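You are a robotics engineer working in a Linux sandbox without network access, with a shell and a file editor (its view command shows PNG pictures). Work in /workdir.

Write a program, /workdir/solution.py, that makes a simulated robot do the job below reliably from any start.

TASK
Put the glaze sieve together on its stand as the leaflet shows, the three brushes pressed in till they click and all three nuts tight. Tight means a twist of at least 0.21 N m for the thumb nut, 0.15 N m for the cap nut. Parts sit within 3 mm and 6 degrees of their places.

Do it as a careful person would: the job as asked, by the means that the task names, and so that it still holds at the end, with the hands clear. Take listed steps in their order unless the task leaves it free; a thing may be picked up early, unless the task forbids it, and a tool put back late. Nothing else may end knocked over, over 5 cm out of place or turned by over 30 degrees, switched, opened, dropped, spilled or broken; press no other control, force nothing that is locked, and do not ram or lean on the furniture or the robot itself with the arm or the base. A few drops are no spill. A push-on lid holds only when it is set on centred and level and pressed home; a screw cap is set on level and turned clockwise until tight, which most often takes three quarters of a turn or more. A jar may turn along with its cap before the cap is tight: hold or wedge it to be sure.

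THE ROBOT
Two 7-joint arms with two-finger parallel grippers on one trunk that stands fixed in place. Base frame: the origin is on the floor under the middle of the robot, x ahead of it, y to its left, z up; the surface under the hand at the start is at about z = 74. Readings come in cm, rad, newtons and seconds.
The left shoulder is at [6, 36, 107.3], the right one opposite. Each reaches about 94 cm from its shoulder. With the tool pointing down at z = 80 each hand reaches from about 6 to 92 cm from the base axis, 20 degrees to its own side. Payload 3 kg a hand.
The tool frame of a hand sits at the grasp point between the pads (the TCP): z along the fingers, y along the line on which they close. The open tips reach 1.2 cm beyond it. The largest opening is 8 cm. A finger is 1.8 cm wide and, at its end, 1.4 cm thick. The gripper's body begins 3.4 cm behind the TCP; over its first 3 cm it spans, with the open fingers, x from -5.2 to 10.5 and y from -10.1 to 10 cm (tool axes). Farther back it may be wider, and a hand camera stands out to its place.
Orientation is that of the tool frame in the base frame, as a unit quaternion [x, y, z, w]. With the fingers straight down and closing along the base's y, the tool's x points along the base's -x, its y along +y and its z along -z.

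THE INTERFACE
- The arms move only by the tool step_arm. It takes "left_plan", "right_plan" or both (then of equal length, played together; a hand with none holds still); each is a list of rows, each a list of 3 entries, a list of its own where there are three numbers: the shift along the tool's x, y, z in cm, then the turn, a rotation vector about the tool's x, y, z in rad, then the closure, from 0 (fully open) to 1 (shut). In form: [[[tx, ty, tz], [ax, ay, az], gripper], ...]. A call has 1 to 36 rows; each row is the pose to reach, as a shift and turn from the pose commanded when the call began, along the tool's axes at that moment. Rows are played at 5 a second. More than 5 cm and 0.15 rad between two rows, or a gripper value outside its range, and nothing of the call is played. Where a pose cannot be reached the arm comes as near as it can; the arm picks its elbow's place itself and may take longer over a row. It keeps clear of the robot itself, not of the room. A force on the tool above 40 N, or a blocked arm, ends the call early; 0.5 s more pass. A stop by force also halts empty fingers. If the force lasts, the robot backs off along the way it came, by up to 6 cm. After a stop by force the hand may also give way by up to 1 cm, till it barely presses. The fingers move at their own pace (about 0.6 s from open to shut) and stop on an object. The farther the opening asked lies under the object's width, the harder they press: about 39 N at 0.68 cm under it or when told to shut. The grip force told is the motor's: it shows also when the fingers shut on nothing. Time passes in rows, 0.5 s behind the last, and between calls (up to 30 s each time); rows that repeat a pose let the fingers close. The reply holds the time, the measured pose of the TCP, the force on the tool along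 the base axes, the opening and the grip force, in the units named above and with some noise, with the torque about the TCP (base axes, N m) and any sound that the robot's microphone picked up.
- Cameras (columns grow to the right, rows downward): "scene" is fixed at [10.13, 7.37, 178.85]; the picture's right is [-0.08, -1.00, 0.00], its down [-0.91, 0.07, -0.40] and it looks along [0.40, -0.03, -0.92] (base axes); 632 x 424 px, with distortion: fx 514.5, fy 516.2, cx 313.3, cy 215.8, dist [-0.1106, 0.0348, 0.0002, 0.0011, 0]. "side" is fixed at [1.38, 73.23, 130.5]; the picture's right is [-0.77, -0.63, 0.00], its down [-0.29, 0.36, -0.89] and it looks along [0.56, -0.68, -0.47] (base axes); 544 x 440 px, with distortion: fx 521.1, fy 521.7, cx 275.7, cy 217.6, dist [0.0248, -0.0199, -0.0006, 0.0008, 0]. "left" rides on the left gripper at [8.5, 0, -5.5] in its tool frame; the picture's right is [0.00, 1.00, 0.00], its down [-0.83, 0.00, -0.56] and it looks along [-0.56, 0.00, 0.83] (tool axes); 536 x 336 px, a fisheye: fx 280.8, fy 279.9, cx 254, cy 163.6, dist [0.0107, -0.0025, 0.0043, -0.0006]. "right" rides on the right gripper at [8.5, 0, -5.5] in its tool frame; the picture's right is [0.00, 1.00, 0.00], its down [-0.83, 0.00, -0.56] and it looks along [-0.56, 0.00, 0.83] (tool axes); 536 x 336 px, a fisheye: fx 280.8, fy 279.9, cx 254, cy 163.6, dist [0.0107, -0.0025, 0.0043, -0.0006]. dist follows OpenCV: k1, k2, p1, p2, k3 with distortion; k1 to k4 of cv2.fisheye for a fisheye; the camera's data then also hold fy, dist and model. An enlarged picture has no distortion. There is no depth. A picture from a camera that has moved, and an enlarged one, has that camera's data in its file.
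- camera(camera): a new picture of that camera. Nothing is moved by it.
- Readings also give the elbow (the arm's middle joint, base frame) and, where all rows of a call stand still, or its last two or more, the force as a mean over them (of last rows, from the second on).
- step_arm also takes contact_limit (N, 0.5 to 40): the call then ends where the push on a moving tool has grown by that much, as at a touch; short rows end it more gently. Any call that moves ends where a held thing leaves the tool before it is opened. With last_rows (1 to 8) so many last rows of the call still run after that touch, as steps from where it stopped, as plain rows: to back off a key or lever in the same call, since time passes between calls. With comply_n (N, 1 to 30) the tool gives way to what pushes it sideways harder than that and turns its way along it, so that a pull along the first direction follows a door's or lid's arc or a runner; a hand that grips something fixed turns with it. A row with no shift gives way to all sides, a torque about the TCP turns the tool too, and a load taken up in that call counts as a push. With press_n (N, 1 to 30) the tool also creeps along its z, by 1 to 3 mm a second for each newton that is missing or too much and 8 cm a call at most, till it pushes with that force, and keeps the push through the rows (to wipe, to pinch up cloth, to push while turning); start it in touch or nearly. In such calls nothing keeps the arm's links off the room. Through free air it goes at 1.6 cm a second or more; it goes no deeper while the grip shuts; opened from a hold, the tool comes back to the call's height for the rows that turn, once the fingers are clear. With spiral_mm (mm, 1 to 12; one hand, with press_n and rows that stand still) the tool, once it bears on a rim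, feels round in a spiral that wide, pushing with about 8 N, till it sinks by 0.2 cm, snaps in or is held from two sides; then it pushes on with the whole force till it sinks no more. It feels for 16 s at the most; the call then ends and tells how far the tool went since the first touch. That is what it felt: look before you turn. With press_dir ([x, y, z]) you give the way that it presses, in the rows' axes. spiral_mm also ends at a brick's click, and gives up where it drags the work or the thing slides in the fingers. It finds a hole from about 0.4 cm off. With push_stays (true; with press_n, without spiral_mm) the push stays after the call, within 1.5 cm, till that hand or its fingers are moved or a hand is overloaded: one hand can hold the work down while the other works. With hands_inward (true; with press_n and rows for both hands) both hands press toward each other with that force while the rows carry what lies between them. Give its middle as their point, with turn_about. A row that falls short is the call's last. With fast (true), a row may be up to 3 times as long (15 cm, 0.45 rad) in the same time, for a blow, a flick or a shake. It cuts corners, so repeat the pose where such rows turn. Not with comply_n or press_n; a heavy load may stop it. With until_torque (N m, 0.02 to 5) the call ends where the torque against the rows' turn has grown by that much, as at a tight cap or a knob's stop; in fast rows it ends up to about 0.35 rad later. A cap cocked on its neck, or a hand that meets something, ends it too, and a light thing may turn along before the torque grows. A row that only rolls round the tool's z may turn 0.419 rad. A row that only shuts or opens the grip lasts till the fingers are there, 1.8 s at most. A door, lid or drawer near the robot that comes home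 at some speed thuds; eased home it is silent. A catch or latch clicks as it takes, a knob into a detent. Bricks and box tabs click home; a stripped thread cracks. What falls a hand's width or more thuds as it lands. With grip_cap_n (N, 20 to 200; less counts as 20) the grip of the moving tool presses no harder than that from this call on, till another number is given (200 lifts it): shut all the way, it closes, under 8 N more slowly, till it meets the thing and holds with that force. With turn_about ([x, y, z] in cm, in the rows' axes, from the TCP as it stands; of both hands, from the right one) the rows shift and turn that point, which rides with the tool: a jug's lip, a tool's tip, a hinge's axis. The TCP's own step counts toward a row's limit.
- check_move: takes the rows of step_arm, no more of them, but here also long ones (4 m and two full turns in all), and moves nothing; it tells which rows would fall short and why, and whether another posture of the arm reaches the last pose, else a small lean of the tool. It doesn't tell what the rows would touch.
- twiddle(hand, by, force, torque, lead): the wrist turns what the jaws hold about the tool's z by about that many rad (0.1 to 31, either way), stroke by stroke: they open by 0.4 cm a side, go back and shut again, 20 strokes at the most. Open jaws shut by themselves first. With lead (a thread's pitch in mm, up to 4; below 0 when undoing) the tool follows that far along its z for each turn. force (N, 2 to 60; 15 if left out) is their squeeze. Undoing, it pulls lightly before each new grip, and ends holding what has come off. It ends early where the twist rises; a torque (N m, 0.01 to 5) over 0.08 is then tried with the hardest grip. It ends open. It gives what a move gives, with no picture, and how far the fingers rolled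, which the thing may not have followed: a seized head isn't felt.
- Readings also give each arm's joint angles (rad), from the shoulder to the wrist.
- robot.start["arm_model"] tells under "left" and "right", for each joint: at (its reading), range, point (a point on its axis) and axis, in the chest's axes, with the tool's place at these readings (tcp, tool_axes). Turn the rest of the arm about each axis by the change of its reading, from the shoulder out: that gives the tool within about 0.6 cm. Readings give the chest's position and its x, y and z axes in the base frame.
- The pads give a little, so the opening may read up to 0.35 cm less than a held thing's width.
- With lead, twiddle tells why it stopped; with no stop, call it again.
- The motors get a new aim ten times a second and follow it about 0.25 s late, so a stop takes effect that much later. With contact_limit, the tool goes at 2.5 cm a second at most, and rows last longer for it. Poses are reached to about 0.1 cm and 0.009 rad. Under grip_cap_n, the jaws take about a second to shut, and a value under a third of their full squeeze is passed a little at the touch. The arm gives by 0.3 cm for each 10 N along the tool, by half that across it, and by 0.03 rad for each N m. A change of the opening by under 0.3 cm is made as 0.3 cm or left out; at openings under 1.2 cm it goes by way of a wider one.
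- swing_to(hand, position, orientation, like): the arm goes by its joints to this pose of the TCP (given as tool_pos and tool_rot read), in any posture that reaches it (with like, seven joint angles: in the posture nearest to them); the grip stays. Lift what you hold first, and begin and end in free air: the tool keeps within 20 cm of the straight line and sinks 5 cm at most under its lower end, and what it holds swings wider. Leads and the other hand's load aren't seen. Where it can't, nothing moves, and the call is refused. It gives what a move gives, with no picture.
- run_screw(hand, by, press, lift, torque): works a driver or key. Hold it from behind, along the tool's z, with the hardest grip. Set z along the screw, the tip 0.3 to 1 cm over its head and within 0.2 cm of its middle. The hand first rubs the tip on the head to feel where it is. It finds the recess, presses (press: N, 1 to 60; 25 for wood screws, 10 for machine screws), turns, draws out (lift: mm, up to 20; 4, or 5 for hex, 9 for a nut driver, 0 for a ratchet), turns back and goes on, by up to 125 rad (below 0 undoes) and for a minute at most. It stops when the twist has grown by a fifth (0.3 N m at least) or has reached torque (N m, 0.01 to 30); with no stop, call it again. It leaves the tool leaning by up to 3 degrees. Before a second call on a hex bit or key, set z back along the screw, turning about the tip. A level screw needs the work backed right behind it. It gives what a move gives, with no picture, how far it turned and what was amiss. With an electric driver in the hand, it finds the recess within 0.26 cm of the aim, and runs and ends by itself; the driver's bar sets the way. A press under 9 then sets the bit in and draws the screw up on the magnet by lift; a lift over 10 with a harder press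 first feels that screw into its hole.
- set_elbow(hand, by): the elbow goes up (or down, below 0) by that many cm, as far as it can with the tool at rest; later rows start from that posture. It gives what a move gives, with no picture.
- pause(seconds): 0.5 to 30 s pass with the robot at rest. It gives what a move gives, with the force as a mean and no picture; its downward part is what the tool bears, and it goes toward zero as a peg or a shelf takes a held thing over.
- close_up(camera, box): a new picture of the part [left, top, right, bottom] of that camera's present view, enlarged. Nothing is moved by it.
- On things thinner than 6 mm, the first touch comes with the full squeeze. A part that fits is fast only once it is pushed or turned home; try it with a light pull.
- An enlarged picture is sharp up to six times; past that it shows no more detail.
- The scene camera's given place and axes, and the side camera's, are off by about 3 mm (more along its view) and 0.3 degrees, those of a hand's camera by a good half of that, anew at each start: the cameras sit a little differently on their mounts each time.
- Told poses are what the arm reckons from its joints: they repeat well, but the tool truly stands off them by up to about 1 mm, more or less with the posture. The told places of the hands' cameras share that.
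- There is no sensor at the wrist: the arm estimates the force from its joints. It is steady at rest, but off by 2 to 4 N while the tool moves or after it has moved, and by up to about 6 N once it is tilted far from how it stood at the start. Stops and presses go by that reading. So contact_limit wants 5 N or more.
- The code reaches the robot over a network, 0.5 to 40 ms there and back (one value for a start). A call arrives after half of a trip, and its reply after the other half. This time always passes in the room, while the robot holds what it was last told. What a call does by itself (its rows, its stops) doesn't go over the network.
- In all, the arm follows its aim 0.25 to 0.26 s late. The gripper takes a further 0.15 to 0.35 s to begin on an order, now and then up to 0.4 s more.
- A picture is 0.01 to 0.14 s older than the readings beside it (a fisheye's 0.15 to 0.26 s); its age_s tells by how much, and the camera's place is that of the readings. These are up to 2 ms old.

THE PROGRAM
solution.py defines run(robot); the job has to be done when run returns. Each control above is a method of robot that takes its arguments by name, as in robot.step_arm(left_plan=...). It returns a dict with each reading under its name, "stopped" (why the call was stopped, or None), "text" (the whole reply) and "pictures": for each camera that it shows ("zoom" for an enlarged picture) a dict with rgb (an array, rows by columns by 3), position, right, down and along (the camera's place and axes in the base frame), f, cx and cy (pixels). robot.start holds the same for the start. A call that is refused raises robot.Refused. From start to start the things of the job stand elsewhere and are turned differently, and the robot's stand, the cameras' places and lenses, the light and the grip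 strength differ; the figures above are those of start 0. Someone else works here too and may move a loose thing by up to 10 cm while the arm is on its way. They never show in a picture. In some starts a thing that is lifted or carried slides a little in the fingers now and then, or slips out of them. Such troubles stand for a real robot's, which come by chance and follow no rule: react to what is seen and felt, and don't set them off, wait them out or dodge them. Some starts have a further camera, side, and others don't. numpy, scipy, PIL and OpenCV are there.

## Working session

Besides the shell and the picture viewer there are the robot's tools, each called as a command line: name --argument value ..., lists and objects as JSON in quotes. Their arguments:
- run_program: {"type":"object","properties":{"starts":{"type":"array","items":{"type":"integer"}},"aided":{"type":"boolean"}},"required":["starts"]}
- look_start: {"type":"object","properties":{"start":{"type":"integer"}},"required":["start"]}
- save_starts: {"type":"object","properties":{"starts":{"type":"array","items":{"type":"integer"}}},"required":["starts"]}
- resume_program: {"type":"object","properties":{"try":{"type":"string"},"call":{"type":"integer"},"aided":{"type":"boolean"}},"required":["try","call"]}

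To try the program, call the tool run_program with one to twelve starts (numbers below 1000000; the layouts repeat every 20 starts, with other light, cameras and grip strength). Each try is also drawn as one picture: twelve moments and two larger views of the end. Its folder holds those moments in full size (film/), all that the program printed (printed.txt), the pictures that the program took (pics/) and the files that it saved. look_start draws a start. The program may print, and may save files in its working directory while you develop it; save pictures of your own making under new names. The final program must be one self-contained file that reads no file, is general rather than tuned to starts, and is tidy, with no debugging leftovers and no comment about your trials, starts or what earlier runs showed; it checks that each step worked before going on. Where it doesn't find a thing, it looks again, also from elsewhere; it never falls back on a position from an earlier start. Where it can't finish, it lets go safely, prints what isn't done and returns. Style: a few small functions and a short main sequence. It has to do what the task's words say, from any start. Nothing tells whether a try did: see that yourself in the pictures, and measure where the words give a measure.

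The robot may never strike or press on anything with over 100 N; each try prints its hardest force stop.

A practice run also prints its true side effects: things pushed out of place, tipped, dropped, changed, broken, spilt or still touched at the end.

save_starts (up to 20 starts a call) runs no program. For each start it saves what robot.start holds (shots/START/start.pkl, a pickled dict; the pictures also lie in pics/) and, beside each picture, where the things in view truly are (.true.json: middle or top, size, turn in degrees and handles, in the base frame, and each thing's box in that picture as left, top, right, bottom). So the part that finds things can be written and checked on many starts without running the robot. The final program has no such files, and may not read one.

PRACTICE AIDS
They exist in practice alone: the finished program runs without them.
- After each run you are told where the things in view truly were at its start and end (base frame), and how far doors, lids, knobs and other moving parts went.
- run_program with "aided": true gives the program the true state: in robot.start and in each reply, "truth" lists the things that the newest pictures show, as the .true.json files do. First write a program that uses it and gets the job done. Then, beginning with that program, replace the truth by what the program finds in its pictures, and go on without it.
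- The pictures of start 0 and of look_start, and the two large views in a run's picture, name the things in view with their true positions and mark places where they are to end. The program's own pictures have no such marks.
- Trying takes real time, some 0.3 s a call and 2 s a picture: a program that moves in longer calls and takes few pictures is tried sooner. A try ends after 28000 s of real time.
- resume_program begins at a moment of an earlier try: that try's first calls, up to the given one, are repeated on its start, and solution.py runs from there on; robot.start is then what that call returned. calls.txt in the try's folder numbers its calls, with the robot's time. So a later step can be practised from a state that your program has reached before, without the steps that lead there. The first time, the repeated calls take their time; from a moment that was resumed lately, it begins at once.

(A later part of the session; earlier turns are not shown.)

```bash
cd /workdir && cat src/a_geo.py
```

```text
"""Assembles the glaze sieve on its stand, in the order of the leaflet.

Lengths are in cm and angles in degrees; a pose is a 4x4 matrix. Every thing is described by one
solid model, which serves to find it in pictures, to tell what hides what, and to keep the hands clear.
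"""
from collections import Counter
from contextlib import suppress
from dataclasses import dataclass, replace
from functools import lru_cache
from itertools import combinations, islice, product
from operator import attrgetter, itemgetter

import cv2
import numpy as np
from numpy.linalg import inv, norm
from scipy.spatial import ConvexHull
from scipy.spatial.transform import Rotation

TABLE = 74.0
first, by_cost = itemgetter(0), attrgetter("cost")


class Trouble(Exception):
    """A step did not work."""


# ---------------------------------------------------------------- poses

def pose(at=(0, 0, 0), yaw=0.0, tilt=0.0, spin=0.0):
    """A frame at a point, turned about z, then about its own y, then about its own z."""
    frame = np.eye(4)
    frame[:3, :3] = Rotation.from_euler("ZYZ", [yaw, tilt, spin], degrees=True).as_matrix()
    frame[:3, 3] = at
    return frame


def moved(frame, points):
    return np.asarray(points, float) @ frame[:3, :3].T + frame[:3, 3]


def raised(frame, height):
    return pose((0, 0, height)) @ frame


def on_table(point):
    return np.array([point[0], point[1], TABLE])


def gap(a, b):
    return norm(a[:3, 3] - b[:3, 3])


def unit(v):
    return v / (norm(v, axis=-1, keepdims=True) + 1e-12)


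def heading(yaw):
    return np.array([np.cos(np.radians(yaw)), np.sin(np.radians(yaw)), 0.0])


def bearing(v):
    return np.degrees(np.arctan2(v[1], v[0]))


def yaw_of(frame):
    return bearing(frame[:3, 1]) - 90


def tilt_of(frame):
    return np.degrees(np.arccos(np.clip(frame[2, 2], -1, 1)))


def wrap(angle, period=360):
    return (angle + period / 2) % period - period / 2


# ---------------------------------------------------------------- solids

class Round:
    """An upright cylinder or cone (r may be a pair: below, above). A cut is open above, and below at the foot."""

    def __init__(self, z0, z1, r, colour=None, at=(0, 0), cut=False):
        self.z, self.r = np.array([z0, z1], float), np.broadcast_to(r, 2).astype(float)
        self.at, self.colour, self.cut = np.array([*at, 0.0]), colour, cut
        self.bottom, self.top = (z0 or -3, z1 + 3) if cut else (z0, z1)

    def distance(self, p):
        radius = np.interp(p[..., 2], self.z, self.r)
        side = np.hypot(p[..., 0] - self.at[0], p[..., 1] - self.at[1]) - radius
        ends = np.maximum(self.bottom - p[..., 2], p[..., 2] - self.top)
        return np.where((side > 0) & (ends > 0), np.hypot(side, ends), np.maximum(side, ends))

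    def ring(self, z, r, step):
        a = np.linspace(0, 2 * np.pi, int(2 * np.pi * r / step) + 4, endpoint=False)
        out = np.c_[np.cos(a), np.sin(a), 0 * a]
        return self.at + r * out + (0, 0, z), np.cross((0, 0, 1), out)

    def edges(self, step, eye):
        """Points and directions of the two rims and of the two outlines seen from the eye."""
        lines = [self.ring(z, r, step) for z, r in zip(self.z, self.r)]
        away = eye - self.at - (0, 0, self.z[0])
        reach = self.r[0] + np.diff(self.r)[0] / np.diff(self.z)[0] * away[2]
        if abs(reach) < norm(away[:2]) and not self.cut:
            half = np.degrees(np.arccos(reach / norm(away[:2])))
            for out in (heading(bearing(away) - half), heading(bearing(away) + half)):
                lines.append(line(*(self.at + r * out + (0, 0, z) for z, r in zip(self.z, self.r)), step))
        return lines

    def surface(self, step):
        outline = [(0, self.z[0]), *zip(self.r, self.z), (0, self.z[1])]
        rings = [p for a, b in zip(outline, outline[1:])
                 for p in np.linspace(a, b, int(norm(np.subtract(a, b)) / step) + 2)]
        return np.vstack([self.ring(z, r, step)[0] for r, z in rings])


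class Hull:
    """The convex solid round some corners. A cut goes right through along z."""

    def __init__(self, corners, colour=None, cut=False):
        self.hull, self.colour, self.cut = ConvexHull(corners), colour, cut
        planes = np.unique(self.hull.equations.round(6), axis=0)
        self.planes = planes[planes[:, 2] == 0] if cut else planes

    def distance(self, p):
        return (p @ self.planes[:, :3].T + self.planes[:, 3]).max(axis=-1)

    def edges(self, step, eye):
        hull = self.hull
        return [line(*hull.points[np.delete(face, k)], step)
                for i, face in enumerate(hull.simplices) for k, j in enumerate(hull.neighbors[i])
                if i < j and hull.equations[i, :3] @ hull.equations[j, :3] < 0.6]

    def surface(self, step):
        points = []
        for corners in self.hull.points[self.hull.simplices]:
            n = int(norm(corners - np.roll(corners, 1, axis=0), axis=1).max() / step) + 1
            points.append(np.array([(i, j, n - i - j) for i in range(n + 1) for j in range(n + 1 - i)]) @ corners / n)
        return np.vstack(points)


def line(a, b, step):
    n = int(norm(b - a) / step) + 1
    return a + np.outer((np.arange(n) + 0.5) / n, b - a), np.tile(unit(b - a), (n, 1))


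def box(x, y, z, colour=None, cut=False):
    return Hull(list(product(x, y, z)), colour, cut)


def both(a):
    return -a, a


class Shape:
    """Solids that are added or cut away in their order."""

    def __init__(self, *solids):
        self.solids = solids
        self.colour = next((solid.colour for solid in solids if solid.colour), None)
        self.low, self.high = self.surface().min(axis=0), self.surface().max(axis=0)
        self.middle = (self.low + self.high) / 2
        self.radius = norm(self.surface() - self.middle, axis=1).max()

    def distance(self, p):
        d = np.full(p.shape[:-1], 99.0)
        for solid in self.solids:
            d = np.maximum(d, -solid.distance(p)) if solid.cut else np.minimum(d, solid.distance(p))
        return d

    def edges(self, step, eye):
        lines = [edge for solid in self.solids for edge in solid.edges(step, eye)]
        points, directions = (np.vstack(column) for column in zip(*lines))
        keep = thinned(points, step / 4)
        keep = keep[abs(self.distance(points[keep])) < 0.02]
        return points[keep], directions[keep]

    @lru_cache(maxsize=None)
    def surface(self, step=0.5, colour=None):
        points = np.vstack([s.surface(step) for s in self.solids if colour in (None, s.colour)])
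        points = points[abs(self.distance(points)) < 0.02]
        return points[thinned(points, step / 2)]


def thinned(points, step):
    return np.unique(np.round(points / step), axis=0, return_index=True)[1]


# ---------------------------------------------------------------- the things

POST = 9.7
RING_OUT = 3.3
KNOB = 5.2
RINGS = [RING_OUT * heading(a)[:2] for a in (0, 120, 240)]

STAND = Shape(
    Round(5.6, 7, 7.6, "green"), box(both(2), both(11.1), (5.6, 7), "green"),
    Round(6.4, 7, 6.2, cut=True), Round(0, 6.4, 5.3, cut=True), Round(0, 4.6, (3.2, 6.25)),
    *(solid for side in both(1) for solid in (
        box(both(5.5), (8.6 * side, 12 * side), (0, 0.6), "green"),
        box(both(2), (8.9 * side, 11.1 * side), (0.6, 5.6), "green"),
        Round(7, 13, 0.8, at=(0, POST * side)), Round(13, 15.45, 0.4, at=(0, POST * side)),
        Round(15.45, 15.6, (0.4, 0.3), at=(0, POST * side)))))
SCREEN = Shape(
    Round(0, 1.3, 6.1), Round(1.3, 1.4, (6.1, 6.0)), Round(0.4, 1.4, 5.3, "yellow", cut=True),
    Round(0.4, 1.8, 1.1), Round(1.8, 3.4, 0.6), Round(3.4, 3.6, (0.6, 0.45)))
ROTOR = Shape(
    *(Round(0, 0.7, 1.68, "orange", at) for at in RINGS), *(Round(0, 0.7, 1.17, at=at, cut=True) for at in RINGS),
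    Round(0, 2.45, 1.2, "orange"), Round(2.45, 2.75, (1.2, 0.85), "orange"), Round(2.75, 7.5, 0.7),
    box(both(0.5), both(0.5), (7.5, 8.47)), box(both(0.38), both(0.38), (8.3, 8.6)), Round(8.6, 9.7, 0.3))
BRUSH = Shape(
    Round(0, 1.05, (1.0, 1.05)), Round(1.05, 1.95, 1.1), Round(1.95, 3.2, 1.4, "blue"),
    Round(3.2, 3.35, (1.4, 1.25), "blue"))
HOPPER = Shape(
    Round(0, 1.4, 6.6, "white"), Round(1.4, 6, (6.6, 7.8), "white"),
    Round(0, 1.4, 6.2, "white", cut=True), Round(1.4, 6, (6.2, 7.4), "white", cut=True))
BRIDGE = Shape(
    box(both(11.2), both(1.7), (0, 1.2), "white"), Round(0, 1.2, 1.13, cut=True),
    *(Round(0, 1.2, 0.5, at=(x, 0), cut=True) for x in both(POST)))
BUSH = Shape(
    Round(0, 0.17, (0.92, 1.07), "yellow"), Round(0.17, 1.2, 1.07, "yellow"), Round(1.2, 2.2, 1.5, "yellow"),
    Round(0, 2.2, 0.76, cut=True))
NUT = Shape(Round(0, 0.42, 0.8, "black"), Round(0.42, 1.5, 1.48, "black"), Round(0, 1.5, 0.4, cut=True))
CRANK = Shape(
    Hull([(x, side * y, z) for x, y in ((-1.15, 0.8), (-0.7, 1.15), (5.7, 0.9), (6.25, 0.5))
          for side in both(1) for z in (0, 1.2)], "red"),
    box(both(0.54), both(0.54), (0, 1.2), cut=True), Round(1.2, 4.1, 0.85, at=(KNOB, 0)),
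    Round(4.1, 4.6, (0.85, 0.6), at=(KNOB, 0)))
CAP = Shape(Round(0, 0.42, 0.8, "yellow"), Round(0, 0.42, 0.32, cut=True), Round(0.42, 1.7, 1.27, "yellow"))

# What rises over the stand once a part is on.
OUTLINES = {"rotor": Shape(Round(8, 18, 0.8)), "hopper": Shape(Round(7, 13, 7.8)),
            "bridge": Shape(box(both(1.7), both(11.2), (13, 15.8))), "crank": Shape(Round(15.7, 20.3, 6.2))}


def panel(across, up):
    """The wedge under a rectangle of the leaflet's sloping face."""
    face = moved(pose(tilt=-55), list(product(up, across, [0])))
    return Hull(np.r_[face, face * (1, 1, 0)])


LEAFLET = Shape(panel(both(21), (0, 29.7)), panel(both(10.25), (0.7, 26.3)), panel((0, 20.5), (0.7, 26.3)),
                panel(both(20.5), (9.2, 17.8)))


def pads(width):
    return Shape(*(box(both(0.9), (side * width / 2, side * (width / 2 + 0.94)), (-0.47, 1.01)) for side in both(1)))


@lru_cache(maxsize=None)
def gripper(width):
    """A hand with this opening, in its tool frame."""
    def finger(side):
        def section(z, half, inner, outer):
            return [(x, side * (width / 2 + y), z) for x in both(half) for y in (inner, outer)]
        return (Hull(section(1.15, 0.9, 0, 1.45) + section(-0.8, 0.9, 0, 1.45)),
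                Hull(section(-0.8, 0.9, 0.7, 1.45) + section(-2.5, 1.05, 1.7, 2.6)),
                Hull(section(-2.5, 1.05, 1.0, 2.6) + section(-3.4, 1.05, 1.0, 2.6)))

    def profile(outline, half):
        return Hull([(x, y, z) for x, z in outline for y in both(half)])

    return Shape(
        *finger(-1), *finger(1),
        profile([(side * x, z) for x, z in ((2.05, -3.4), (2.6, -8), (3.15, -9.3), (3.15, -11.3)) for side in both(1)], 10.2),
        Round(-26, -11.2, 4.6), box(both(3.3), (0, 9.2), (-15, -11.3)), box((-5.2, -2.8), both(1.25), (-8.2, -4.6)),
        profile([(9.3, -4.8), (10.9, -7), (8.9, -8.4), (7.2, -6.3)], 1.3),
        profile([(2.6, -8.9), (2.9, -9.9), (8.2, -7.9), (7.8, -6.8)], 0.5))


WRIST = Shape(Round(-5.8, 9, 5.4), Round(9, 13.3, (5.4, 4.4)), box((0, 20), both(5.4), (-5.8, 12)))


def distance_to(things, points, most=2.0):
    """How far each point lies from the nearest of the things, given as (shape, pose)."""
    flat = points.reshape(-1, 3)
    nearest = np.full(len(flat), most)
    for shape, frame in things:
        local = moved(inv(frame), flat)
        near = (abs(local - shape.middle) < shape.high - shape.middle + most).all(axis=1)
        if near.any():
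            nearest[near] = np.minimum(nearest[near], shape.distance(local[near]))
    return nearest.reshape(points.shape[:-1])


@dataclass(eq=False)
class Grip:
    """A pose of the hand in a part's frame. Only a fitting grip serves to set the part in."""
    hand: np.ndarray
    width: float
    cost: float
    fitting: bool

    @property
    def opening(self):
        return max(self.width + 1.2, 2.2)


LEANS = (-35, -27, -20, -10, 0, 10, 20, 27, 35, 45, 55)


def grips(width, tips, leans=LEANS, x=0.0, yaws=(0,), cost=0.0, fitting=True):
    """Grips that lean about the line of closing, with the finger tips this high over the part's foot."""
    return [Grip(pose((x, 0, tips + heading(abs(lean)) @ (1.15, 0.9, 0)), yaw, 180 + lean),
                 width, cost + abs(lean) / 15, fitting) for lean in leans for yaw in yaws]


def sideways(plain):
    """The same grips with the hand tipped toward one finger, for tight places."""
    return [Grip(grip.hand @ pose(yaw=90, tilt=roll, spin=-90), grip.width, grip.cost + 4, False)
            for grip in plain for roll in both(8)]


def small_grips(width, tips, waist, length):
    """The grips for a small round part: from above and, for when it has toppled, by its waist or by its ends."""
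    back = pose((0, 0, -0.3))
    by_waist = [Grip(pose((0, 0, waist), 0, tilt) @ back, width, 2, False) for tilt in range(-125, 126, 10)]
    by_ends = [Grip(pose((0, 0, length / 2), 0, 90, spin) @ back, length, 5, False) for spin in both(90)]
    return [*grips(width, tips), *by_waist, *by_ends, *sideways(grips(width, tips) + by_ends)]


@dataclass(eq=False)
class Kind:
    name: str
    shape: Shape
    period: int     # it looks the same when turned by so much; 0 if it is round
    seat: float     # the height of its foot over the table once it is set in
    rise: float     # how far above that it begins to go in
    grips: list
    toppled: tuple  # the other ways in which it can lie, as (tilt, spin)
    slack: float = 0.22

    def alike(self, frame):
        return [frame @ pose(yaw=spin) for spin in range(0, 360, self.period or 10)]

    def lying(self, yaw, tilt=0, spin=0):
        """Its pose when it rests on z = 0 with its middle over the origin."""
        turn = pose(yaw=yaw, tilt=tilt, spin=spin)
        x, y, _ = moved(turn, self.shape.middle)
        return pose((-x, -y, -moved(turn, self.shape.surface())[:, 2].min())) @ turn

    def turns(self, tilt=0, spin=0):
        period = 360 if tilt % 180 else self.period
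        return [self.lying(yaw, tilt, spin) for yaw in np.arange(0, period or 1, 35 / self.shape.radius)]


ROUND = range(0, 360, 10)
ON_SIDE_OR_HEAD = ((90, 0), (180, 0))
KINDS = {kind.name: kind for kind in (
    Kind("screen", SCREEN, 0, 6.4, 0.6, grips(1.15, 2.05, (-20, -10, 0, 10, 20, 30)), ()),
    Kind("rotor", ROTOR, 120, 8.2, 1.8,
         grips(1.35, 5.7, LEANS[:-2], yaws=ROUND[:12]) + grips(1.35, 4.1, [-55], yaws=[60], fitting=False),
         ((108.6, 60),)),
    Kind("brush", BRUSH, 0, 6.95, 1.95, small_grips(2.7, 2.2, 2.6, 3.3), ((78, 0), *ON_SIDE_OR_HEAD), slack=0.55),
    Kind("hopper", HOPPER, 0, 7.0, 0.8, grips(0.4, 4.5, (-45, 45, 55), 7.5, both(90)), ()),
    Kind("bridge", BRIDGE, 180, 13.0, 2.6, grips(3.4, 0.2, [35], 1) + grips(3.4, 0.2, [-24], -1.6, cost=2), ()),
    Kind("bush", BUSH, 0, 13.0, 4.9, small_grips(2.95, 1.35, 1.7, 2.2), ((68, 0), *ON_SIDE_OR_HEAD)),
    Kind("thumb nut", NUT, 0, 15.0, 0.6, small_grips(2.9, 0.3, 0.9, 1.45), ON_SIDE_OR_HEAD),
    Kind("crank", CRANK, 360, 15.7, 2.2,
         grips(2.15, 0.2, (-20, -10, 0, 10), 0.6) + grips(1.7, 2.5, x=KNOB, yaws=ROUND, fitting=False),
         ((90, 90), (90, -90))),
    Kind("cap nut", CAP, 0, 17.4, 0.5, small_grips(2.5, 0.4, 1.0, 1.8), ON_SIDE_OR_HEAD))}
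```

```bash
cd /workdir && cat src/b_vision.py; cat hooks.py src/hooks.py 2>/dev/null; cat build.sh; cat lib.py; cat vf.py; cat lg lt; cat ed.py; ls; ls ex
```

```text
# ---------------------------------------------------------------- seeing

CELL = 0.2
SURE = 0.55
HUES = {"red": (358, 10, 0.2), "orange": (20, 10, 0.25), "yellow": (44, 14, 0.2), "green": (183, 25, 0.06),
        "blue": (220, 15, 0.2)}


class Picture:
    """A camera picture that can be read at points of the room."""

    def __init__(self, data, correction=pose(), tint=1):
        self.data, self.eye = data, moved(correction, data["position"])
        self.axes = np.array([data["right"], data["down"], data["along"]]) @ correction[:3, :3].T
        self.rgb = np.float32(data["rgb"] / tint)
        self.size = np.array(self.rgb.shape[1::-1])

    def project(self, points):
        data, seen = self.data, (points - self.eye) @ self.axes.T
        flat = seen[..., :2] / np.maximum(seen[..., 2:], 0.05)
        if "dist" in data:
            r, k = norm(flat, axis=-1, keepdims=True) + 1e-9, data["dist"]
            t = np.arctan(r) if data.get("model") == "fisheye" else np.minimum(r, 1.5)
            flat = flat / r * t * (1 + k[0] * t ** 2 + k[1] * t ** 4)
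        return flat * (data["f"], data.get("fy", data["f"])) + (data["cx"], data["cy"])

    def grain(self, point):
        """The size of a pixel at that point."""
        return max((point - self.eye) @ self.axes[2], 1) / self.data["f"]

    def colours(self, grid, blur):
        smooth = cv2.GaussianBlur(self.rgb, (0, 0), blur)
        return cv2.remap(smooth, np.float32(self.project(grid)), None, cv2.INTER_LINEAR, borderMode=cv2.BORDER_REPLICATE)

    def box(self, point, radius):
        """The part of the picture that shows a ball round that point."""
        middle, half = self.project(point), radius / norm(point - self.eye) * self.data["f"]
        corners = np.clip([middle - half, middle + half], 0, self.size)
        if np.ptp(corners, axis=0).min() < 10:
            raise Trouble("it is out of sight")
        return corners.ravel().tolist()

    def frames(self, points):
        return (abs(self.project(points) - self.size / 2) < self.size / 2 - 3).all(axis=-1)

    def unhidden(self, points, things, depth=20):
        steps = np.r_[0.1, np.arange(0.25, depth, max(0.3, depth / 70))]
        steps = np.minimum(steps, norm(self.eye - points, axis=1, keepdims=True) - 2)
        rays = points[:, None] + steps[..., None] * unit(self.eye - points)[:, None]
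        return distance_to(things, rays, 0.1).min(axis=1, initial=1) > -0.02


def colour_cast(data):
    """How a camera tints the grey table."""
    picture, spots = Picture(data), np.array(list(product(range(36, 80, 2), range(-46, 47, 2), [TABLE])))
    grey = np.median(picture.colours(spots[None, picture.frames(spots)], 1)[0], axis=0)
    return grey / grey.mean()


def likeness(rgb, colour):
    """How much each pixel is of that colour, from 0 to 1."""
    hue, saturation, value = cv2.split(cv2.cvtColor(rgb, cv2.COLOR_RGB2HSV))
    if colour in HUES:
        middle, width, least = HUES[colour]
        return np.exp(-(wrap(hue - middle) / width) ** 4) * np.clip(saturation / least - 1, 0, 1)
    around = cv2.morphologyEx(value, cv2.MORPH_CLOSE if colour == "black" else cv2.MORPH_OPEN, np.ones((25, 25)))
    return np.clip(abs(np.log((value + 1) / (around + 1))) * 6 - 0.6, 0, 1) * (saturation * value < 0.25 * value + 5)


def edge_field(rgb):
    """Edges as complex numbers: twice the angle of their normal, with a length of up to 1."""
    light = np.log(rgb + 25)
    light -= 0.8 * cv2.GaussianBlur(light, (0, 0), 2)
    slope = (cv2.Sobel(light, -1, 1, 0) + 1j * cv2.Sobel(light, -1, 0, 1)) / 8
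    return (slope ** 2).sum(axis=2) / ((abs(slope) ** 2).sum(axis=2) + 0.05 ** 2)


def match_map(picture, shape, turns, centre, half):
    """For the places round a centre: how well the shape matches there, and in which of its turns."""
    level = centre[2] + moved(turns[0], shape.middle)[2]
    depth = picture.eye[2] - level

    def flattened(points):
        on_level = picture.eye + (points - picture.eye) * depth / (picture.eye[2] - points[:, 2:])
        return (on_level - centre)[:, :2] / CELL

    def cues(frame):
        def shown(points):
            return picture.unhidden(moved(frame, points), [(shape, frame)], 2 * shape.radius)
        points, directions = shape.edges(0.25 * shape.radius ** 0.6, moved(inv(frame), picture.eye))
        keep = shown(points)
        at, ahead = (flattened(moved(frame, p[keep])) for p in (points, points + directions / 100))
        yield "edge", at, -(unit(ahead - at) @ (1, -1j)) ** 2 / len(at)
        if shape.colour:
            points = shape.surface(0.6 * shape.radius ** 0.5, shape.colour)
            at = flattened(moved(frame, points[shown(points)]))
            yield "colour", at, np.full(len(at), 1 / max(len(at), 1))

    templates = [list(cues(pose(centre) @ turn)) for turn in turns]
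    margin = int(max(abs(at).max(initial=0) for template in templates for _, at, _ in template)) + 2
    span = np.arange(-half - margin, half + margin + 1) * CELL
    grid = np.dstack([*np.meshgrid(span + centre[0], span + centre[1]), np.full((len(span),) * 2, level)])
    rgb = picture.colours(grid, np.clip(0.6 * CELL / picture.grain(centre), 0.4, 8))
    maps = {"edge": edge_field(rgb), "colour": likeness(rgb, shape.colour)}

    def response(cue, at, weights):
        column, row = np.rint(at).astype(int).T + margin
        windows = np.lib.stride_tricks.sliding_window_view(maps[cue], (2 * half + 1,) * 2)
        found = np.tensordot(weights.astype(maps[cue].dtype), windows[row, column], 1).real
        return found if cue == "edge" else np.interp(found, (0, 0.6), (0.7 if shape.colour == "white" else 0.1, 1))

    scores = np.array([np.prod([response(*cue) for cue in template], axis=0) for template in templates])
    return scores.max(axis=0), scores.argmax(axis=0)


def scan(picture, shape, turns, centre, reach):
    """The likeliest poses of a shape that stands within reach of a centre, the best first."""
    tiles = int(np.ceil(reach / (norm(picture.eye - centre) * min(0.2, 0.5 / shape.middle[2]))))
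    half, found = int(reach / tiles / CELL) + 1, []
    for x, y in product(np.arange(1 - tiles, tiles, 2) * reach / tiles, repeat=2):
        tile = centre + np.array((x, y, 0))
        if tiles == 1 or picture.frames(tile + half * CELL * np.array(list(product((-1, 0, 1), (-1, 0, 1), [0])))).any():
            score, turn = match_map(picture, shape, turns, tile, half)
            for row, column in np.argwhere((score > 0.08) & (score == cv2.dilate(score, np.ones((7, 7))))):
                place = tile + CELL * np.array((column - half, row - half, 0))
                found.append((score[row, column], pose(place) @ turns[turn[row, column]]))
    return sorted(found, key=first, reverse=True)


def candidates(picture, shape, turns, centre, reach, others):
    """The results of a scan that are neither inside other things nor mostly hidden by them."""
    for match, frame in scan(picture, shape, turns, centre, reach):
        if distance_to(others, moved(frame, shape.middle)) > 0.85:
            if picture.unhidden(moved(frame, shape.surface(shape.radius / 2)), others, 35).mean() > 0.35:
                yield match, frame


def edge_marks(picture, shape, frame, others, reach):
    """The shape's visible edge points, the direction across each, and the picture's edges along that."""
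    grain = max(picture.grain(moved(frame, shape.middle)), 0.012)
    points, along = shape.edges(0.1 * shape.radius ** 0.5, moved(inv(frame), picture.eye))
    points, along = moved(frame, points), along @ frame[:3, :3].T
    across = np.cross(along, unit(points - picture.eye))
    keep = picture.frames(points) & (norm(across, axis=1) > 0.3)
    keep[keep] = picture.unhidden(points[keep], [(shape, frame), *others])
    if keep.sum() < 12:
        raise Trouble("it is out of sight")
    points, along, across = points[keep], along[keep], unit(across[keep])
    offsets = np.arange(-reach - 4 * grain, reach + 4 * grain, grain / 2)
    grid = points[:, None] + offsets[:, None] * across[:, None]
    light = np.log(25 + sum(picture.colours(grid + k * grain * along[:, None], 0.8) for k in (-2, 0, 2)) / 3)
    slope = norm(np.gradient(light, axis=1), axis=2)
    peaks = slope * (slope == cv2.dilate(slope, np.ones((1, 7))))
    best = np.argsort(-peaks, axis=1)[:, :6]
    strength = np.take_along_axis(peaks, best, axis=1) ** 2
    return points, across, offsets[best], strength / (strength + 0.015 ** 2), max(1.3 * grain, 0.03)


def fit(picture, shape, frame, spread, others=(), pivot=None):
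    """Lays the shape's edges on the picture's. Gives the pose and the share of the edges that were found.

    The spread tells how far off the pose may be: along and about the pivot's x, y and z.
    """
    pivot = pose(frame[:3, 3]) if pivot is None else pivot
    sigma = np.r_[spread[:3], np.radians(spread[3:])]
    reach = 2 * (sigma[:3].max() + sigma[3:].max() * shape.radius) + 0.1

    def changed(change):
        step = pose(change[:3] * sigma[:3])
        step[:3, :3] = Rotation.from_rotvec(change[3:] * sigma[3:]).as_matrix()
        return pivot @ step @ inv(pivot) @ frame

    change, trials = np.zeros(6), np.r_[np.zeros((1, 6)), np.random.default_rng(0).normal(size=(40, 6))]
    for scale in (1, 0.2):
        points, across, offsets, strength, blur = edge_marks(picture, shape, changed(change), others, reach * scale + 0.05)
        lever = np.c_[across @ pivot[:3, :3], np.cross(points - pivot[:3, 3], across) @ pivot[:3, :3]] * sigma
        offsets = offsets + (lever @ change)[:, None]
        guesses, trust = change + trials * scale, 40 / blur ** 2 / len(points)
        for width in np.r_[np.geomspace(max(reach * scale / 5, blur), blur, 7), blur, blur]:
            miss = offsets - (guesses @ lever.T)[..., None]
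            match = strength * np.exp(-0.5 * (miss / width) ** 2)
            miss, match = np.take_along_axis(miss, match.argmax(axis=2)[..., None], 2), match.max(axis=2)
            weighted = trust * match[:, None] * lever.T
            guesses = guesses + np.linalg.solve(weighted @ lever + np.eye(6), weighted @ miss - guesses[..., None])[..., 0]
        winner = np.argmax(match.mean(axis=1) - (guesses ** 2).sum(axis=1) / 120)
        change = guesses[winner]
    return changed(change), match[winner].mean()


def fit_leaning(picture, shape, frame, others):
    """Fits a part that has come to rest with one side on another thing."""
    for _ in range(3):
        frame, share = fit(picture, shape, frame, (0.3, 0.3, 0, 12, 12, 5), others)
        ray = picture.eye - frame[:3, 3]
        frame = pose(ray / ray[2] * (TABLE - moved(frame, shape.surface())[:, 2].min())) @ frame
    return frame, share


def readings_of(picture, kind, rest, centre, reach, others):
    """The ways to read a picture as a part that rests so: how sure each is, its pose, and its share of edges."""
    on_side = rest[0] % 180
    spread = (0.15, 0.15, 0, 0, 0, 15 / kind.shape.radius if kind.period or on_side else 0)
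    for turns in np.array_split(kind.turns(*rest), 6 if on_side else 1):
        for match, frame in islice(candidates(picture, kind.shape, turns, centre, reach, others), 1 if on_side else 2):
            with suppress(Trouble):
                if match > 0.18 or not on_side:
                    frame, share = fit(picture, kind.shape, frame, spread, others)
                    yield max((match + 2 * share) / 3, share - 0.07) - 0.03 * any(rest), frame, share


def recognise(picture, kind, guess, reach, others, fallen=True):
    """How surely a part of this kind lies within reach of a guessed pose, from 0 to 1, and its pose."""
    def merit(reading):
        """A nut on its head shows all the edges of an upright one, and more."""
        sure, frame, share = reading
        return sure + 0.15 * (tilt_of(frame) > 135 and share > 0.57)

    centre, best = on_table(moved(guess, kind.shape.middle)), (0, guess, 0)
    for rest in ((0, 0), *kind.toppled * fallen):
        if best[0] < 0.72 or rest[0] == 180:
            best = max([best, *readings_of(picture, kind, rest, centre, reach, others)], key=merit)
    if fallen and kind.shape.radius > 4 and 0.3 < best[0] < SURE:
        for start in (guess, best[1]):
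            with suppress(Trouble):
                frame, share = fit_leaning(picture, kind.shape, start, others)
                if tilt_of(frame) > 5 and share > 0.62:
                    return SURE + 0.01, frame
    return best[:2]


# ======== development hooks (not part of the final program)
import time as _t, pickle as _p, os as _os, traceback as _tb
np.set_printoptions(precision=2,suppress=True,linewidth=200)
_log=open('log.txt','w'); _T0=_t.time(); _N=[0]; _G={'depth':0}
def L(*a): print('%4d %4d'%(_t.time()-_T0,_G.get('sim',0)),*a,file=_log,flush=True)
def _f(F): return '%s y%.1f t%.1f'%(F[:3,3],wrap(yaw_of(F)),tilt_of(F))
_NAMES={id(v):k for k,v in list(globals().items()) if isinstance(v,Shape)}
_TN={'mesh screen':'SCREEN','brush rotor':'ROTOR','sieve hopper':'HOPPER','sieve bridge':'BRIDGE','brass bush':'BUSH','sieve crank':'CRANK','sieve brush':'BRUSH','thumb nut':'NUT','cap nut':'CAP'}
_fit=fit
def fit(picture,shape,frame,spread,others=(),pivot=None):
    G,s=_fit(picture,shape,frame,spread,others,pivot); n=_NAMES.get(id(shape),'pads'); who=_tb.extract_stack()[-2].name
    if not hasattr(picture,'n'):
        _N[0]+=1; picture.n=_N[0]; cv2.imwrite('p%03d.jpg'%picture.n,np.uint8(picture.rgb.clip(0,255))[...,::-1],[1,93])
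    with open('fits.pkl','ab') as f: _p.dump(dict(n=picture.n,data={k:v for k,v in picture.data.items() if k!='rgb'},eye=picture.eye,axes=picture.axes,shape=n,frame=frame,spread=spread,pivot=pivot,out=G,share=s,who=who,truth=_G.get('truth'),
        others=[(_NAMES.get(id(a)) or float(2*a.solids[3].hull.points[:,1].min()),b) for a,b in others]),f)
    if who not in('fit_leaning','readings_of','read_rotor','<listcomp>','<genexpr>'):
        m=moved(G,shape.middle); tr=[t for t in _G.get('truth') or [] if _TN.get(t['name'])==n]; tr=min(tr,key=lambda t:norm(t['centre']-m)) if tr else None
        L('   fit',who,'p%03d'%picture.n,n,'%.2f'%s,_f(G),'d',G[:3,3]-frame[:3,3],'ERR %s y%d t%d'%(m-tr['centre'],tr['yaw'],tr['tilt']) if tr else '')
    return G,s
def _wrap(name,show):
    f=globals()[name]
    def g(*a,**k):
        try: r=f(*a,**k)
        except Trouble as e: L(name,'TROUBLE',e); raise
        L(name,show(r,*a)); return r
    globals()[name]=g
_wrap('recognise',lambda r,p,kind,c,reach,*a:'p%03d %s r%d %.2f %s'%(getattr(p,'n',0),kind.name,reach,r[0],_f(r[1]) if r[1] is not None else c[:3,3]))
_wrap('in_reach',lambda r,b,pl:'%s %d %s'%(_tb.extract_stack()[-3].name,len(pl),r and '%s %.1f %s %s %s'%(r.part.kind.name,r.cost,r.arm.side,r.arm.coordinates(r.pick).round(),r.arm.coordinates(r.place).round())))
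for _n in ('set_in','leave_seated','look_at','pick_up','stand_down','fit_brush','slide','turn_to_helper','tighten','get_ready','free_hands'): _wrap(_n,lambda r,*a:'ok %.2f'%r if isinstance(r,float) else 'ok')
_wrap('aim',lambda r,b,arm,*a:'goal %s held %s'%(arm.coordinates(r),arm.held[:3,3]))
_wrap('read_rotor',lambda r,b,*a:_f(b.part('rotor').frame))
_mount=mount
def mount(bench,name,*a,**k):
    L('=== MOUNT',name,'call',_G['calls']); _G['bench']=bench; return _mount(bench,name,*a,**k)
class _Robot:
    def __init__(s,r): s.r=r; s.start=r.start; s.Refused=r.Refused; _G['calls']=0
    def __getattr__(s,name):
        def f(**k):
            _G['calls']+=1
            try: r=getattr(s.r,name)(**k)
            except s.r.Refused as e: L('REFUSED',name,e); raise
            _G['sim']=r.get('time_s',_G.get('sim',0))
            if name in('camera','close_up'): _G['truth']=r.get('truth')
            h=k.get('hand') or ('left' if 'left_plan' in k else 'right')
            if name=='step_arm':
                with open('joints.pkl','ab') as jf: _p.dump((h,r[h+'_tool_pos'],r[h+'_tool_rot'],r[h+'_joint angles'],r[h+'_elbow']),jf)
            extra=[l.replace("out of reach, approached as far as the arm can","out of reach").replace("(1 is at the shoulder)","")[:150] for l in r['text'].split('\n') if not l.startswith(('left_','right_','chest','time_s','stops so far','left joints','right joints','hardest press'))]
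            if name=='swing_to': L('SWING',h,r[h+'_tool_pos'])
            elif name=='check_move':
                if 'short' in r['text']: L('  check',r['text'][:150])
            elif name in('step_arm','twiddle','pause') and (extra or k.get('press_n') or k.get('contact_limit',12)!=12):
                L(' ',name,_G['calls'],h,{a:b for a,b in k.items() if a in('contact_limit','press_n','by')},r[h+'_tool_pos'],'F',r[h+'_ft_force'],'w',r[h+'_width'],extra)
            return r
        return f
_run=run
def run(robot):
    _run(_Robot(robot)); print('real %d s'%(_t.time()-_T0))
#!/bin/sh
# ./build.sh dev -> with logging hooks (log.txt, pNNN.jpg, fits.pkl in the run folder); ./build.sh -> final
cd /workdir; cat src/a_geo.py src/b_vision.py src/c_arm.py src/d_job.py > solution.py
[ "$1" = dev ] && cat hooks.py $2 >> solution.py
python3 -m py_compile solution.py
import pickle,glob,time,sys
from show import sheet
from dev import load
for f in ('a_geo','b_vision'): exec(open(f'/workdir/src/{f}.py').read())
np.set_printoptions(precision=2,suppress=True,linewidth=160)
K=[0,1,3,4,5,6,8,9,13,15,18]
def data(k): return pickle.load(open(f'/workdir/data/{k}.pkl','rb'))
SH={'mesh screen':SCREEN,'brush rotor':ROTOR,'sieve hopper':HOPPER,'sieve bridge':BRIDGE,'brass bush':BUSH,'sieve crank':CRANK,'sieve brush':BRUSH,'thumb nut':NUT,'cap nut':CAP}
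def tpose(t):
    F=pose(t['centre'][:2]+[t['foot_top_z'][0]],t['yaw'])
    if t['name']=='brush rotor': F=F@pose((0,-.82,0),90)
    if t['name']=='sieve crank': F=F@pose((-2.55,0,0))
    return F
def H(pr):
    F=np.eye(4); F[:3,3],F[:3,:3]=pr; return F
def draw(pic,things,others=(),s=2,crop=False):
    im=cv2.resize(np.uint8(pic.rgb.clip(0,255)),None,fx=s,fy=s,interpolation=cv2.INTER_CUBIC); U=[]
    for sh,F in things:
        p,_=sh.edges(.1*sh.radius**.5,moved(inv(F),pic.eye)); p=moved(F,p); p=p[pic.frames(p)]; p=p[pic.unhidden(p,list(things)+list(others))]
        for u in (pic.project(p)+.5)*s-.5: cv2.circle(im,tuple(np.rint(u*8).astype(int)),9,(0,255,0),-1,cv2.LINE_AA,3); U.append(u)
    if crop and U:
        U=np.array(U); c=(U.min(0)+U.max(0))/2; r=np.ptp(U,axis=0).max()*.6; im=cv2.getRectSubPix(im,(int(2*r),int(2*r)),tuple(c))
    return im
def calib(k):
    D=data(k); C={}
    for h in ('left','right'):
        e=D[h][1]; F=H(e['pose']); p=Picture(e['zoom']); G,s=fit(p,pads(e['w']),F,(.2,.2,.2,.15,.15,.15),pivot=pose(p.eye)); C[h]=inv(G)@F
    return C
def handpose(d):
    r,dn,al=(np.array(d[k]) for k in ('right','down','along')); a=np.arctan2(.562,.827)
    x=-np.cos(a)*dn-np.sin(a)*al; z=-np.sin(a)*dn+np.cos(a)*al; R=np.c_[x,r,z]; return H((d['position']-R@[8.5,0,-5.5],R))
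def loadall(p):
    out=[]
    with open(p,'rb') as f:
        while True:
            try: out.append(pickle.load(f))
            except EOFError: return out
def runfits(run,k): return [dict(e,dir=f'/workdir/runs/{run}_start{k}') for e in loadall(f'/workdir/runs/{run}_start{k}/fits.pkl')]
def picof(e):
    p=Picture(dict(e['data'],rgb=cv2.imread(e['dir']+'/p%03d.jpg'%e['n'])[...,::-1])); p.eye,p.axes=e['eye'],e['axes']; return p
def othersof(e): return [(globals()[a] if isinstance(a,str) else gripper(round(a,1)),b) for a,b in e['others']]
# vf.py RUN START n n n ... : overlay best fit of each picture -> v/a.png  (n+'r' = raw)
from lib import *
E=runfits(sys.argv[1],sys.argv[2]); ims=[]; lab=[]
for a in sys.argv[3:]:
    es=[e for e in E if e['n']==int(a.rstrip('r'))]; best={}
    for e in es:
        if e['shape'] not in best or e['share']>best[e['shape']]['share']: best[e['shape']]=e
    ims.append(draw(picof(es[0]),[] if a[-1]=='r' else [(globals()[e['shape']],e['out']) for e in best.values() if e['shape']!='pads'],s=1)); lab.append(a+' '+' '.join('%s %.2f'%(e['shape'],e['share']) for e in best.values()))
n=len(ims); sheet(ims,min(n,4),'v/a.png',min(560,1280//min(n,4)),lab)
#!/bin/sh
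# lg RUN START [pattern-from] [n]: brief log
f=runs/$1_start$2/log.txt
awk -v p="$3" 'p==""||$0~p{on=1} on' $f | grep -v ' r3 \|fit_leaning\|readings_of' | sed "s/the force on the tool changed by as much as was asked.*/CONTACT/; s/stopped in //; s/contact_limit/cl/; s/array//g; s/  */ /g; s/ hand would fall short//" | cut -c1-${W:-170} | head -${4:-60}
#!/bin/sh
# lt RUN START [n]: terse event log (last n lines)
grep "MOUNT\|DROPPED\|TROUBLE\|in_reach\|stand_down\|slide\|leant\|blocked\|passed its\|left the tool\|REFUSED\|SWING\|out of reach" runs/$1_start$2/log.txt | sed 's/  */ /g; s/in_reach plan_to_//; s/\. / /g; s/\.\]/]/g' | cut -d' ' -f3- | cut -c1-${W:-130} | tail -${3:-30}
import sys
def rep(path, old, new, n=1):
    s=open(path).read()
    if s.count(old)!=n: print('!!! MATCHES',s.count(old),'for',old[:70]); return
    open(path,'w').write(s.replace(old,new))
A,B,C,D,H='src/a_geo.py','src/b_vision.py','src/c_arm.py','src/d_job.py','hooks.py'
__pycache__
bench1.py
bench2.py
bench3.py
build.sh
collect.py
data
dev.py
ed.py
ex
head.py
hooks.py
lg
lib.py
lt
meas.py
mech.py
mont.py
pics
resid.py
runs
shots
show.py
solution.py
src
src_025
stands.py
start0
t1.py
t10.py
t11.py
t12.py
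t13.py
t14.py
t15.py
t2.py
t20.py
t21.py
t22.py
t23.py
t24.py
t25.py
t3.py
t4.py
t5.py
t6.py
t7.py
t8.py
t9.py
top.py
truth.py
v
vf.py
x1.py
x10.py
x11.py
x12.py
x2.py
x3.py
x4.py
x5.py
x6.py
x7.py
x7lib.py
x8.py
x9.py
drag.py
drop.py
five.py
press.py
quick.py
wrist.py
```

```bash
cd /workdir && W=230 ./lg 035 210 "MOUNT bush" 60; cat ex/quick.py ex/five.py
```

```text
 588 616 === MOUNT bush call 423
 592 616 in_reach plan_to_seat 150 bush 1.3 right [ 47. -26. 76. 60. 0. 0.] [57. -2. 90. 79. 0. 0.]
 597 627 recognise p103 bush r2 0.74 [ 47.27 -26.69 74. ] y0.0 t0.0
 597 627 look_at ok 0.34
 602 634 pick_up ok
 609 643 fit aim p104 BUSH 0.81 [57.44 -2.38 93.36] y19.0 t1.4 d [ 0.08 0.02 -0.05] ERR [ 0.05 -0.06 -0.04] y174 t1
 609 643 fit find_seat p104 BRIDGE 0.75 [57.44 -2.33 87. ] y-100.9 t0.0 d [ 0.03 -0.01 0. ] ERR [ 0.04 -0.03 0. ] y79 t0
 609 643 aim goal [57.43 -2.34 89.6 79.29 -0.06 -1.27] held [ 0.04 -0.01 2.6 ]
 612 645 fit aim p105 BUSH 0.81 [57.46 -2.32 92.61] y19.0 t0.3 d [ 0.04 -0.07 -0.02] ERR [ 0.05 -0.12 -0.09] y174 t1
 612 645 fit find_seat p105 BRIDGE 0.79 [57.44 -2.35 87. ] y-101.0 t0.0 d [-0.01 -0.02 0. ] ERR [ 0.04 -0.05 0. ] y79 t0
 612 645 aim goal [57.41 -2.39 89.61 79.29 0.12 -1.21] held [ 0.01 -0.02 2.61]
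 621 654 step_arm 450 right {'cl': 10} [57.4, -2.38, 90.4] F [0.2, 1.3, 0.9] w 2.92 ['row 35 (right hand): CONTACT
 636 660 step_arm 451 right {'press_n': 9} [57.15, -2.5, 90.14] F [1.6, 1.5, 0.7] w 2.89 ['the right tool went since the first touch: [-0.26, -0.15, -0.26]', 'row 10 (right hand): it sank and bears again, or is held from two sides
 642 664 fit aim p106 BUSH 0.68 [57.42 -2.41 93.54] y18.8 t1.3 d [ 0. -0.05 -0.03] ERR [ 0.02 0.01 -0.06] y178 t1
 642 664 fit find_seat p106 BRIDGE 0.10 [57.38 -2.37 87. ] y-100.9 t0.0 d [-0.06 -0.02 0. ] ERR [-0.02 0.03 -6. ] y80 t3
 642 664 aim goal [57.38 -2.44 89.59 79.13 0.17 -2.81] held [ 0.03 -0.05 2.59]
 644 666 fit aim p107 BUSH 0.66 [57.4 -2.4 92.59] y19.3 t0.4 d [-0.05 -0.03 -0.02] ERR [-0. -0.1 -0.11] y179 t0
 644 666 fit find_seat p107 BRIDGE 0.10 [57.32 -2.38 87. ] y-100.9 t0.0 d [-0.11 -0.03 0. ] ERR [-0.08 -0.08 -5.1 ] y81 t2
 644 666 aim goal [57.41 -2.4 89.57 79.61 0.03 -2.94] held [ 0.08 -0.02 2.57]
 653 675 step_arm 464 right {'cl': 10} [57.45, -2.41, 92.72] F [1.0, 0.4, -0.5] w 2.88 ['row 18 (right hand): CONTACT
 663 680 step_arm 465 right {'press_n': 9} [57.28, -2.42, 90.07] F [1.7, 0.8, -1.8] w 2.85 ['the right tool went since the first touch: [-0.05, -0.09, -1.42]', 'row 10 (right hand): it sank and bears again, or is held from two sid
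 669 684 fit aim p108 BUSH 0.68 [57.41 -2.31 93.44] y19.2 t0.4 d [-0.03 0.04 -0.05] ERR [ 0.02 -0.12 -0.06] y-177 t1
 669 684 fit find_seat p108 BRIDGE 0.07 [57.39 -2.35 87. ] y-100.9 t0.0 d [-0.04 0. 0. ] ERR [-0.11 -0.15 -6. ] y79 t0
 669 684 aim goal [57.42 -2.42 89.6 79.62 -0.21 -2.84] held [0.06 0. 2.6 ]
 672 686 fit aim p109 BUSH 0.69 [57.46 -2.34 92.63] y19.2 t0.1 d [-0.01 0.02 0.03] ERR [ 0.05 -0.04 -0.07] y-177 t1
 672 686 fit find_seat p109 BRIDGE 0.08 [57.44 -2.37 87. ] y-100.9 t0.0 d [ 0. -0.02 0. ] ERR [-0.06 -0.07 -5.2 ] y79 t1
 672 686 aim goal [57.41 -2.42 89.58 79.6 -0.19 -2.7 ] held [0.05 0. 2.58]
 687 695 step_arm 473 right {'cl': 10} [57.37, -2.42, 90.04] F [-0.3, -0.2, -2.2] w 2.85 ['row 36 (right hand): CONTACT
 726 711 step_arm 474 right {'press_n': 9} [57.36, -2.68, 89.69] F [1.0, 0.5, -2.2] w 2.85 ['the right tool went since the first touch: [-0.03, -0.26, -0.37]', 'row 10 (right hand): it sank and bears again, or is held from two sid
 726 711 set_in ok
 730 714 fit is_seated p110 BUSH 0.88 [57.4 -2.53 87.09] y20.3 t1.1 d [-0.04 -0.18 0.09] ERR [-0.01 -0.05 -0.11] y-174 t1
 730 714 leave_seated ok
 730 714 === MOUNT thumb nut call 478
 735 723 in_reach plan_to_seat 150 thumb nut 0.6 left [ 44. 8. 75. -80. 0. 0.] [ 59. 7. 90. -81. 0. 0.]
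 742 736 recognise p111 thumb nut r2 0.72 [44.03 8.51 74. ] y0.0 t0.0
 742 736 look_at ok 0.09
 745 742 pick_up ok
 752 750 fit aim p112 NUT 0.82 [59.19 7.19 91.13] y-0.6 t0.7 d [ 0.03 -0.02 -0. ] ERR [ 0.09 0.08 -0.02] y160 t1
 752 750 fit find_seat p112 STAND 0.65 [57.41 -2.32 74. ] y-10.7 t0.0 d [0.06 0.03 0. ] 
 752 750 aim goal [ 59.22 7.28 90.53 -80.6 -0.6 -0.66] held [-0.05 -0. 1.53]
 755 752 fit aim p113 NUT 0.82 [59.25 7.2 90.3 ] y-0.4 t0.1 d [ 0.04 0.03 -0.04] ERR [ 0.05 0. -0.05] y160 t1
 755 752 fit find_seat p113 STAND 0.63 [57.41 -2.3 74. ] y-10.6 t0.0 d [-0. 0.02 0. ] 
 755 752 aim goal [ 59.21 7.33 90.54 -80.51 -0.7 -0.63] held [-0.08 -0.01 1.54]
 758 756 step_arm 505 left {'cl': 10} [59.22, 7.31, 90.54] F [-1.0, -0.3, 1.1] w 2.93 ['row 9 (left hand): CONTACT
 758 756 set_in ok
 760 759 fit is_seated p114 NUT 0.80 [59.23 7.15 88.92] y-0.4 t0.8 d [ 0.03 -0.09 -0.08] ERR [ 0.13 -0.06 -0.03] y160 t0
 760 759 leave_seated ok
 764 765 fit find_nut p115 NUT 0.76 [59.25 7.18 88.95] y-0.4 t0.0 d [ 0.05 -0.06 -0.05] ERR [ 0.15 -0.02 -0. ] y160 t0
 800 824 twiddle 520 left {'by': 15} [59.23, 7.24, 90.18] F [-2.7, -2.1, 1.6] w 4.52 ['fingers rolled: 14.992', 'strokes: 6']
 801 825 fit find_nut p116 NUT 0.68 [59.18 7.27 88.66] y-0.4 t0.0 d [-0.07 0.09 -0.29] ERR [0.08 0.07 0.01] y19 t0
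 840 885 twiddle 524 left {'by': 15} [59.27, 7.25, 89.95] F [0.6, -0.3, -1.3] w 4.53 ['fingers rolled: 14.992', 'strokes: 6']
 841 886 fit find_nut p117 NUT 0.70 [59.11 7.35 88.28] y-0.4 t0.0 d [-0.07 0.08 -0.38] ERR [ 0.01 0.15 -0.07] y-119 t0
 882 931 twiddle 529 left {'by': 15} [59.22, 7.22, 89.62] F [0.2, -1.4, 0.5] w 4.5 ['fingers rolled: 7.679', 'strokes: 5', 'stopped: the twist at the wrist rose to the torque asked for']
 884 932 fit find_nut p118 NUT 0.67 [59.24 7.21 88.21] y-0.4 t0.0 d [ 0.13 -0.14 -0.07] ERR [ 0.14 0.01 -0.04] y148 t0
 884 932 tighten ok
 884 932 === MOUNT thumb nut call 531
 885 932 check left: row 7, 8 (row 7: joint 1 at its end (1 is at the shoulder); short by 0.6 cm and 0.017 rad; another posture of the arm reac
 886 932 check left: row 7, 8 (row 7: joint 1 at its end (1 is at the shoulder); short by 0.7 cm and 0.017 rad; another posture of the arm reac
 886 932 check left: row 7, 8 (row 7: joint 1 at its end (1 is at the shoulder); short by 0.6 cm and 0.017 rad; another posture of the arm reac
 886 932 check left: row 7, 8 (row 7: joint 1 at its end (1 is at the shoulder); short by 0.7 cm and 0.017 rad; another posture of the arm reac
def tighten(bench, arm, nut, pitch, torque, height):
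    close_on(bench, arm, nut)
    arm.call("twiddle", hand=arm.side, by=3.5, force=15, torque=torque, lead=pitch)
    find_nut(bench, arm, nut)
    close_on(bench, arm, nut)
def point_crank(bench, arm, crank):
    fit(arm.view(crank.middle, 6), CRANK, crank.frame, (0.1, 0.1, 0.1, 0, 0, 4), [*bench.things(crank), arm.body])
STEPS=STEPS[:5]
```

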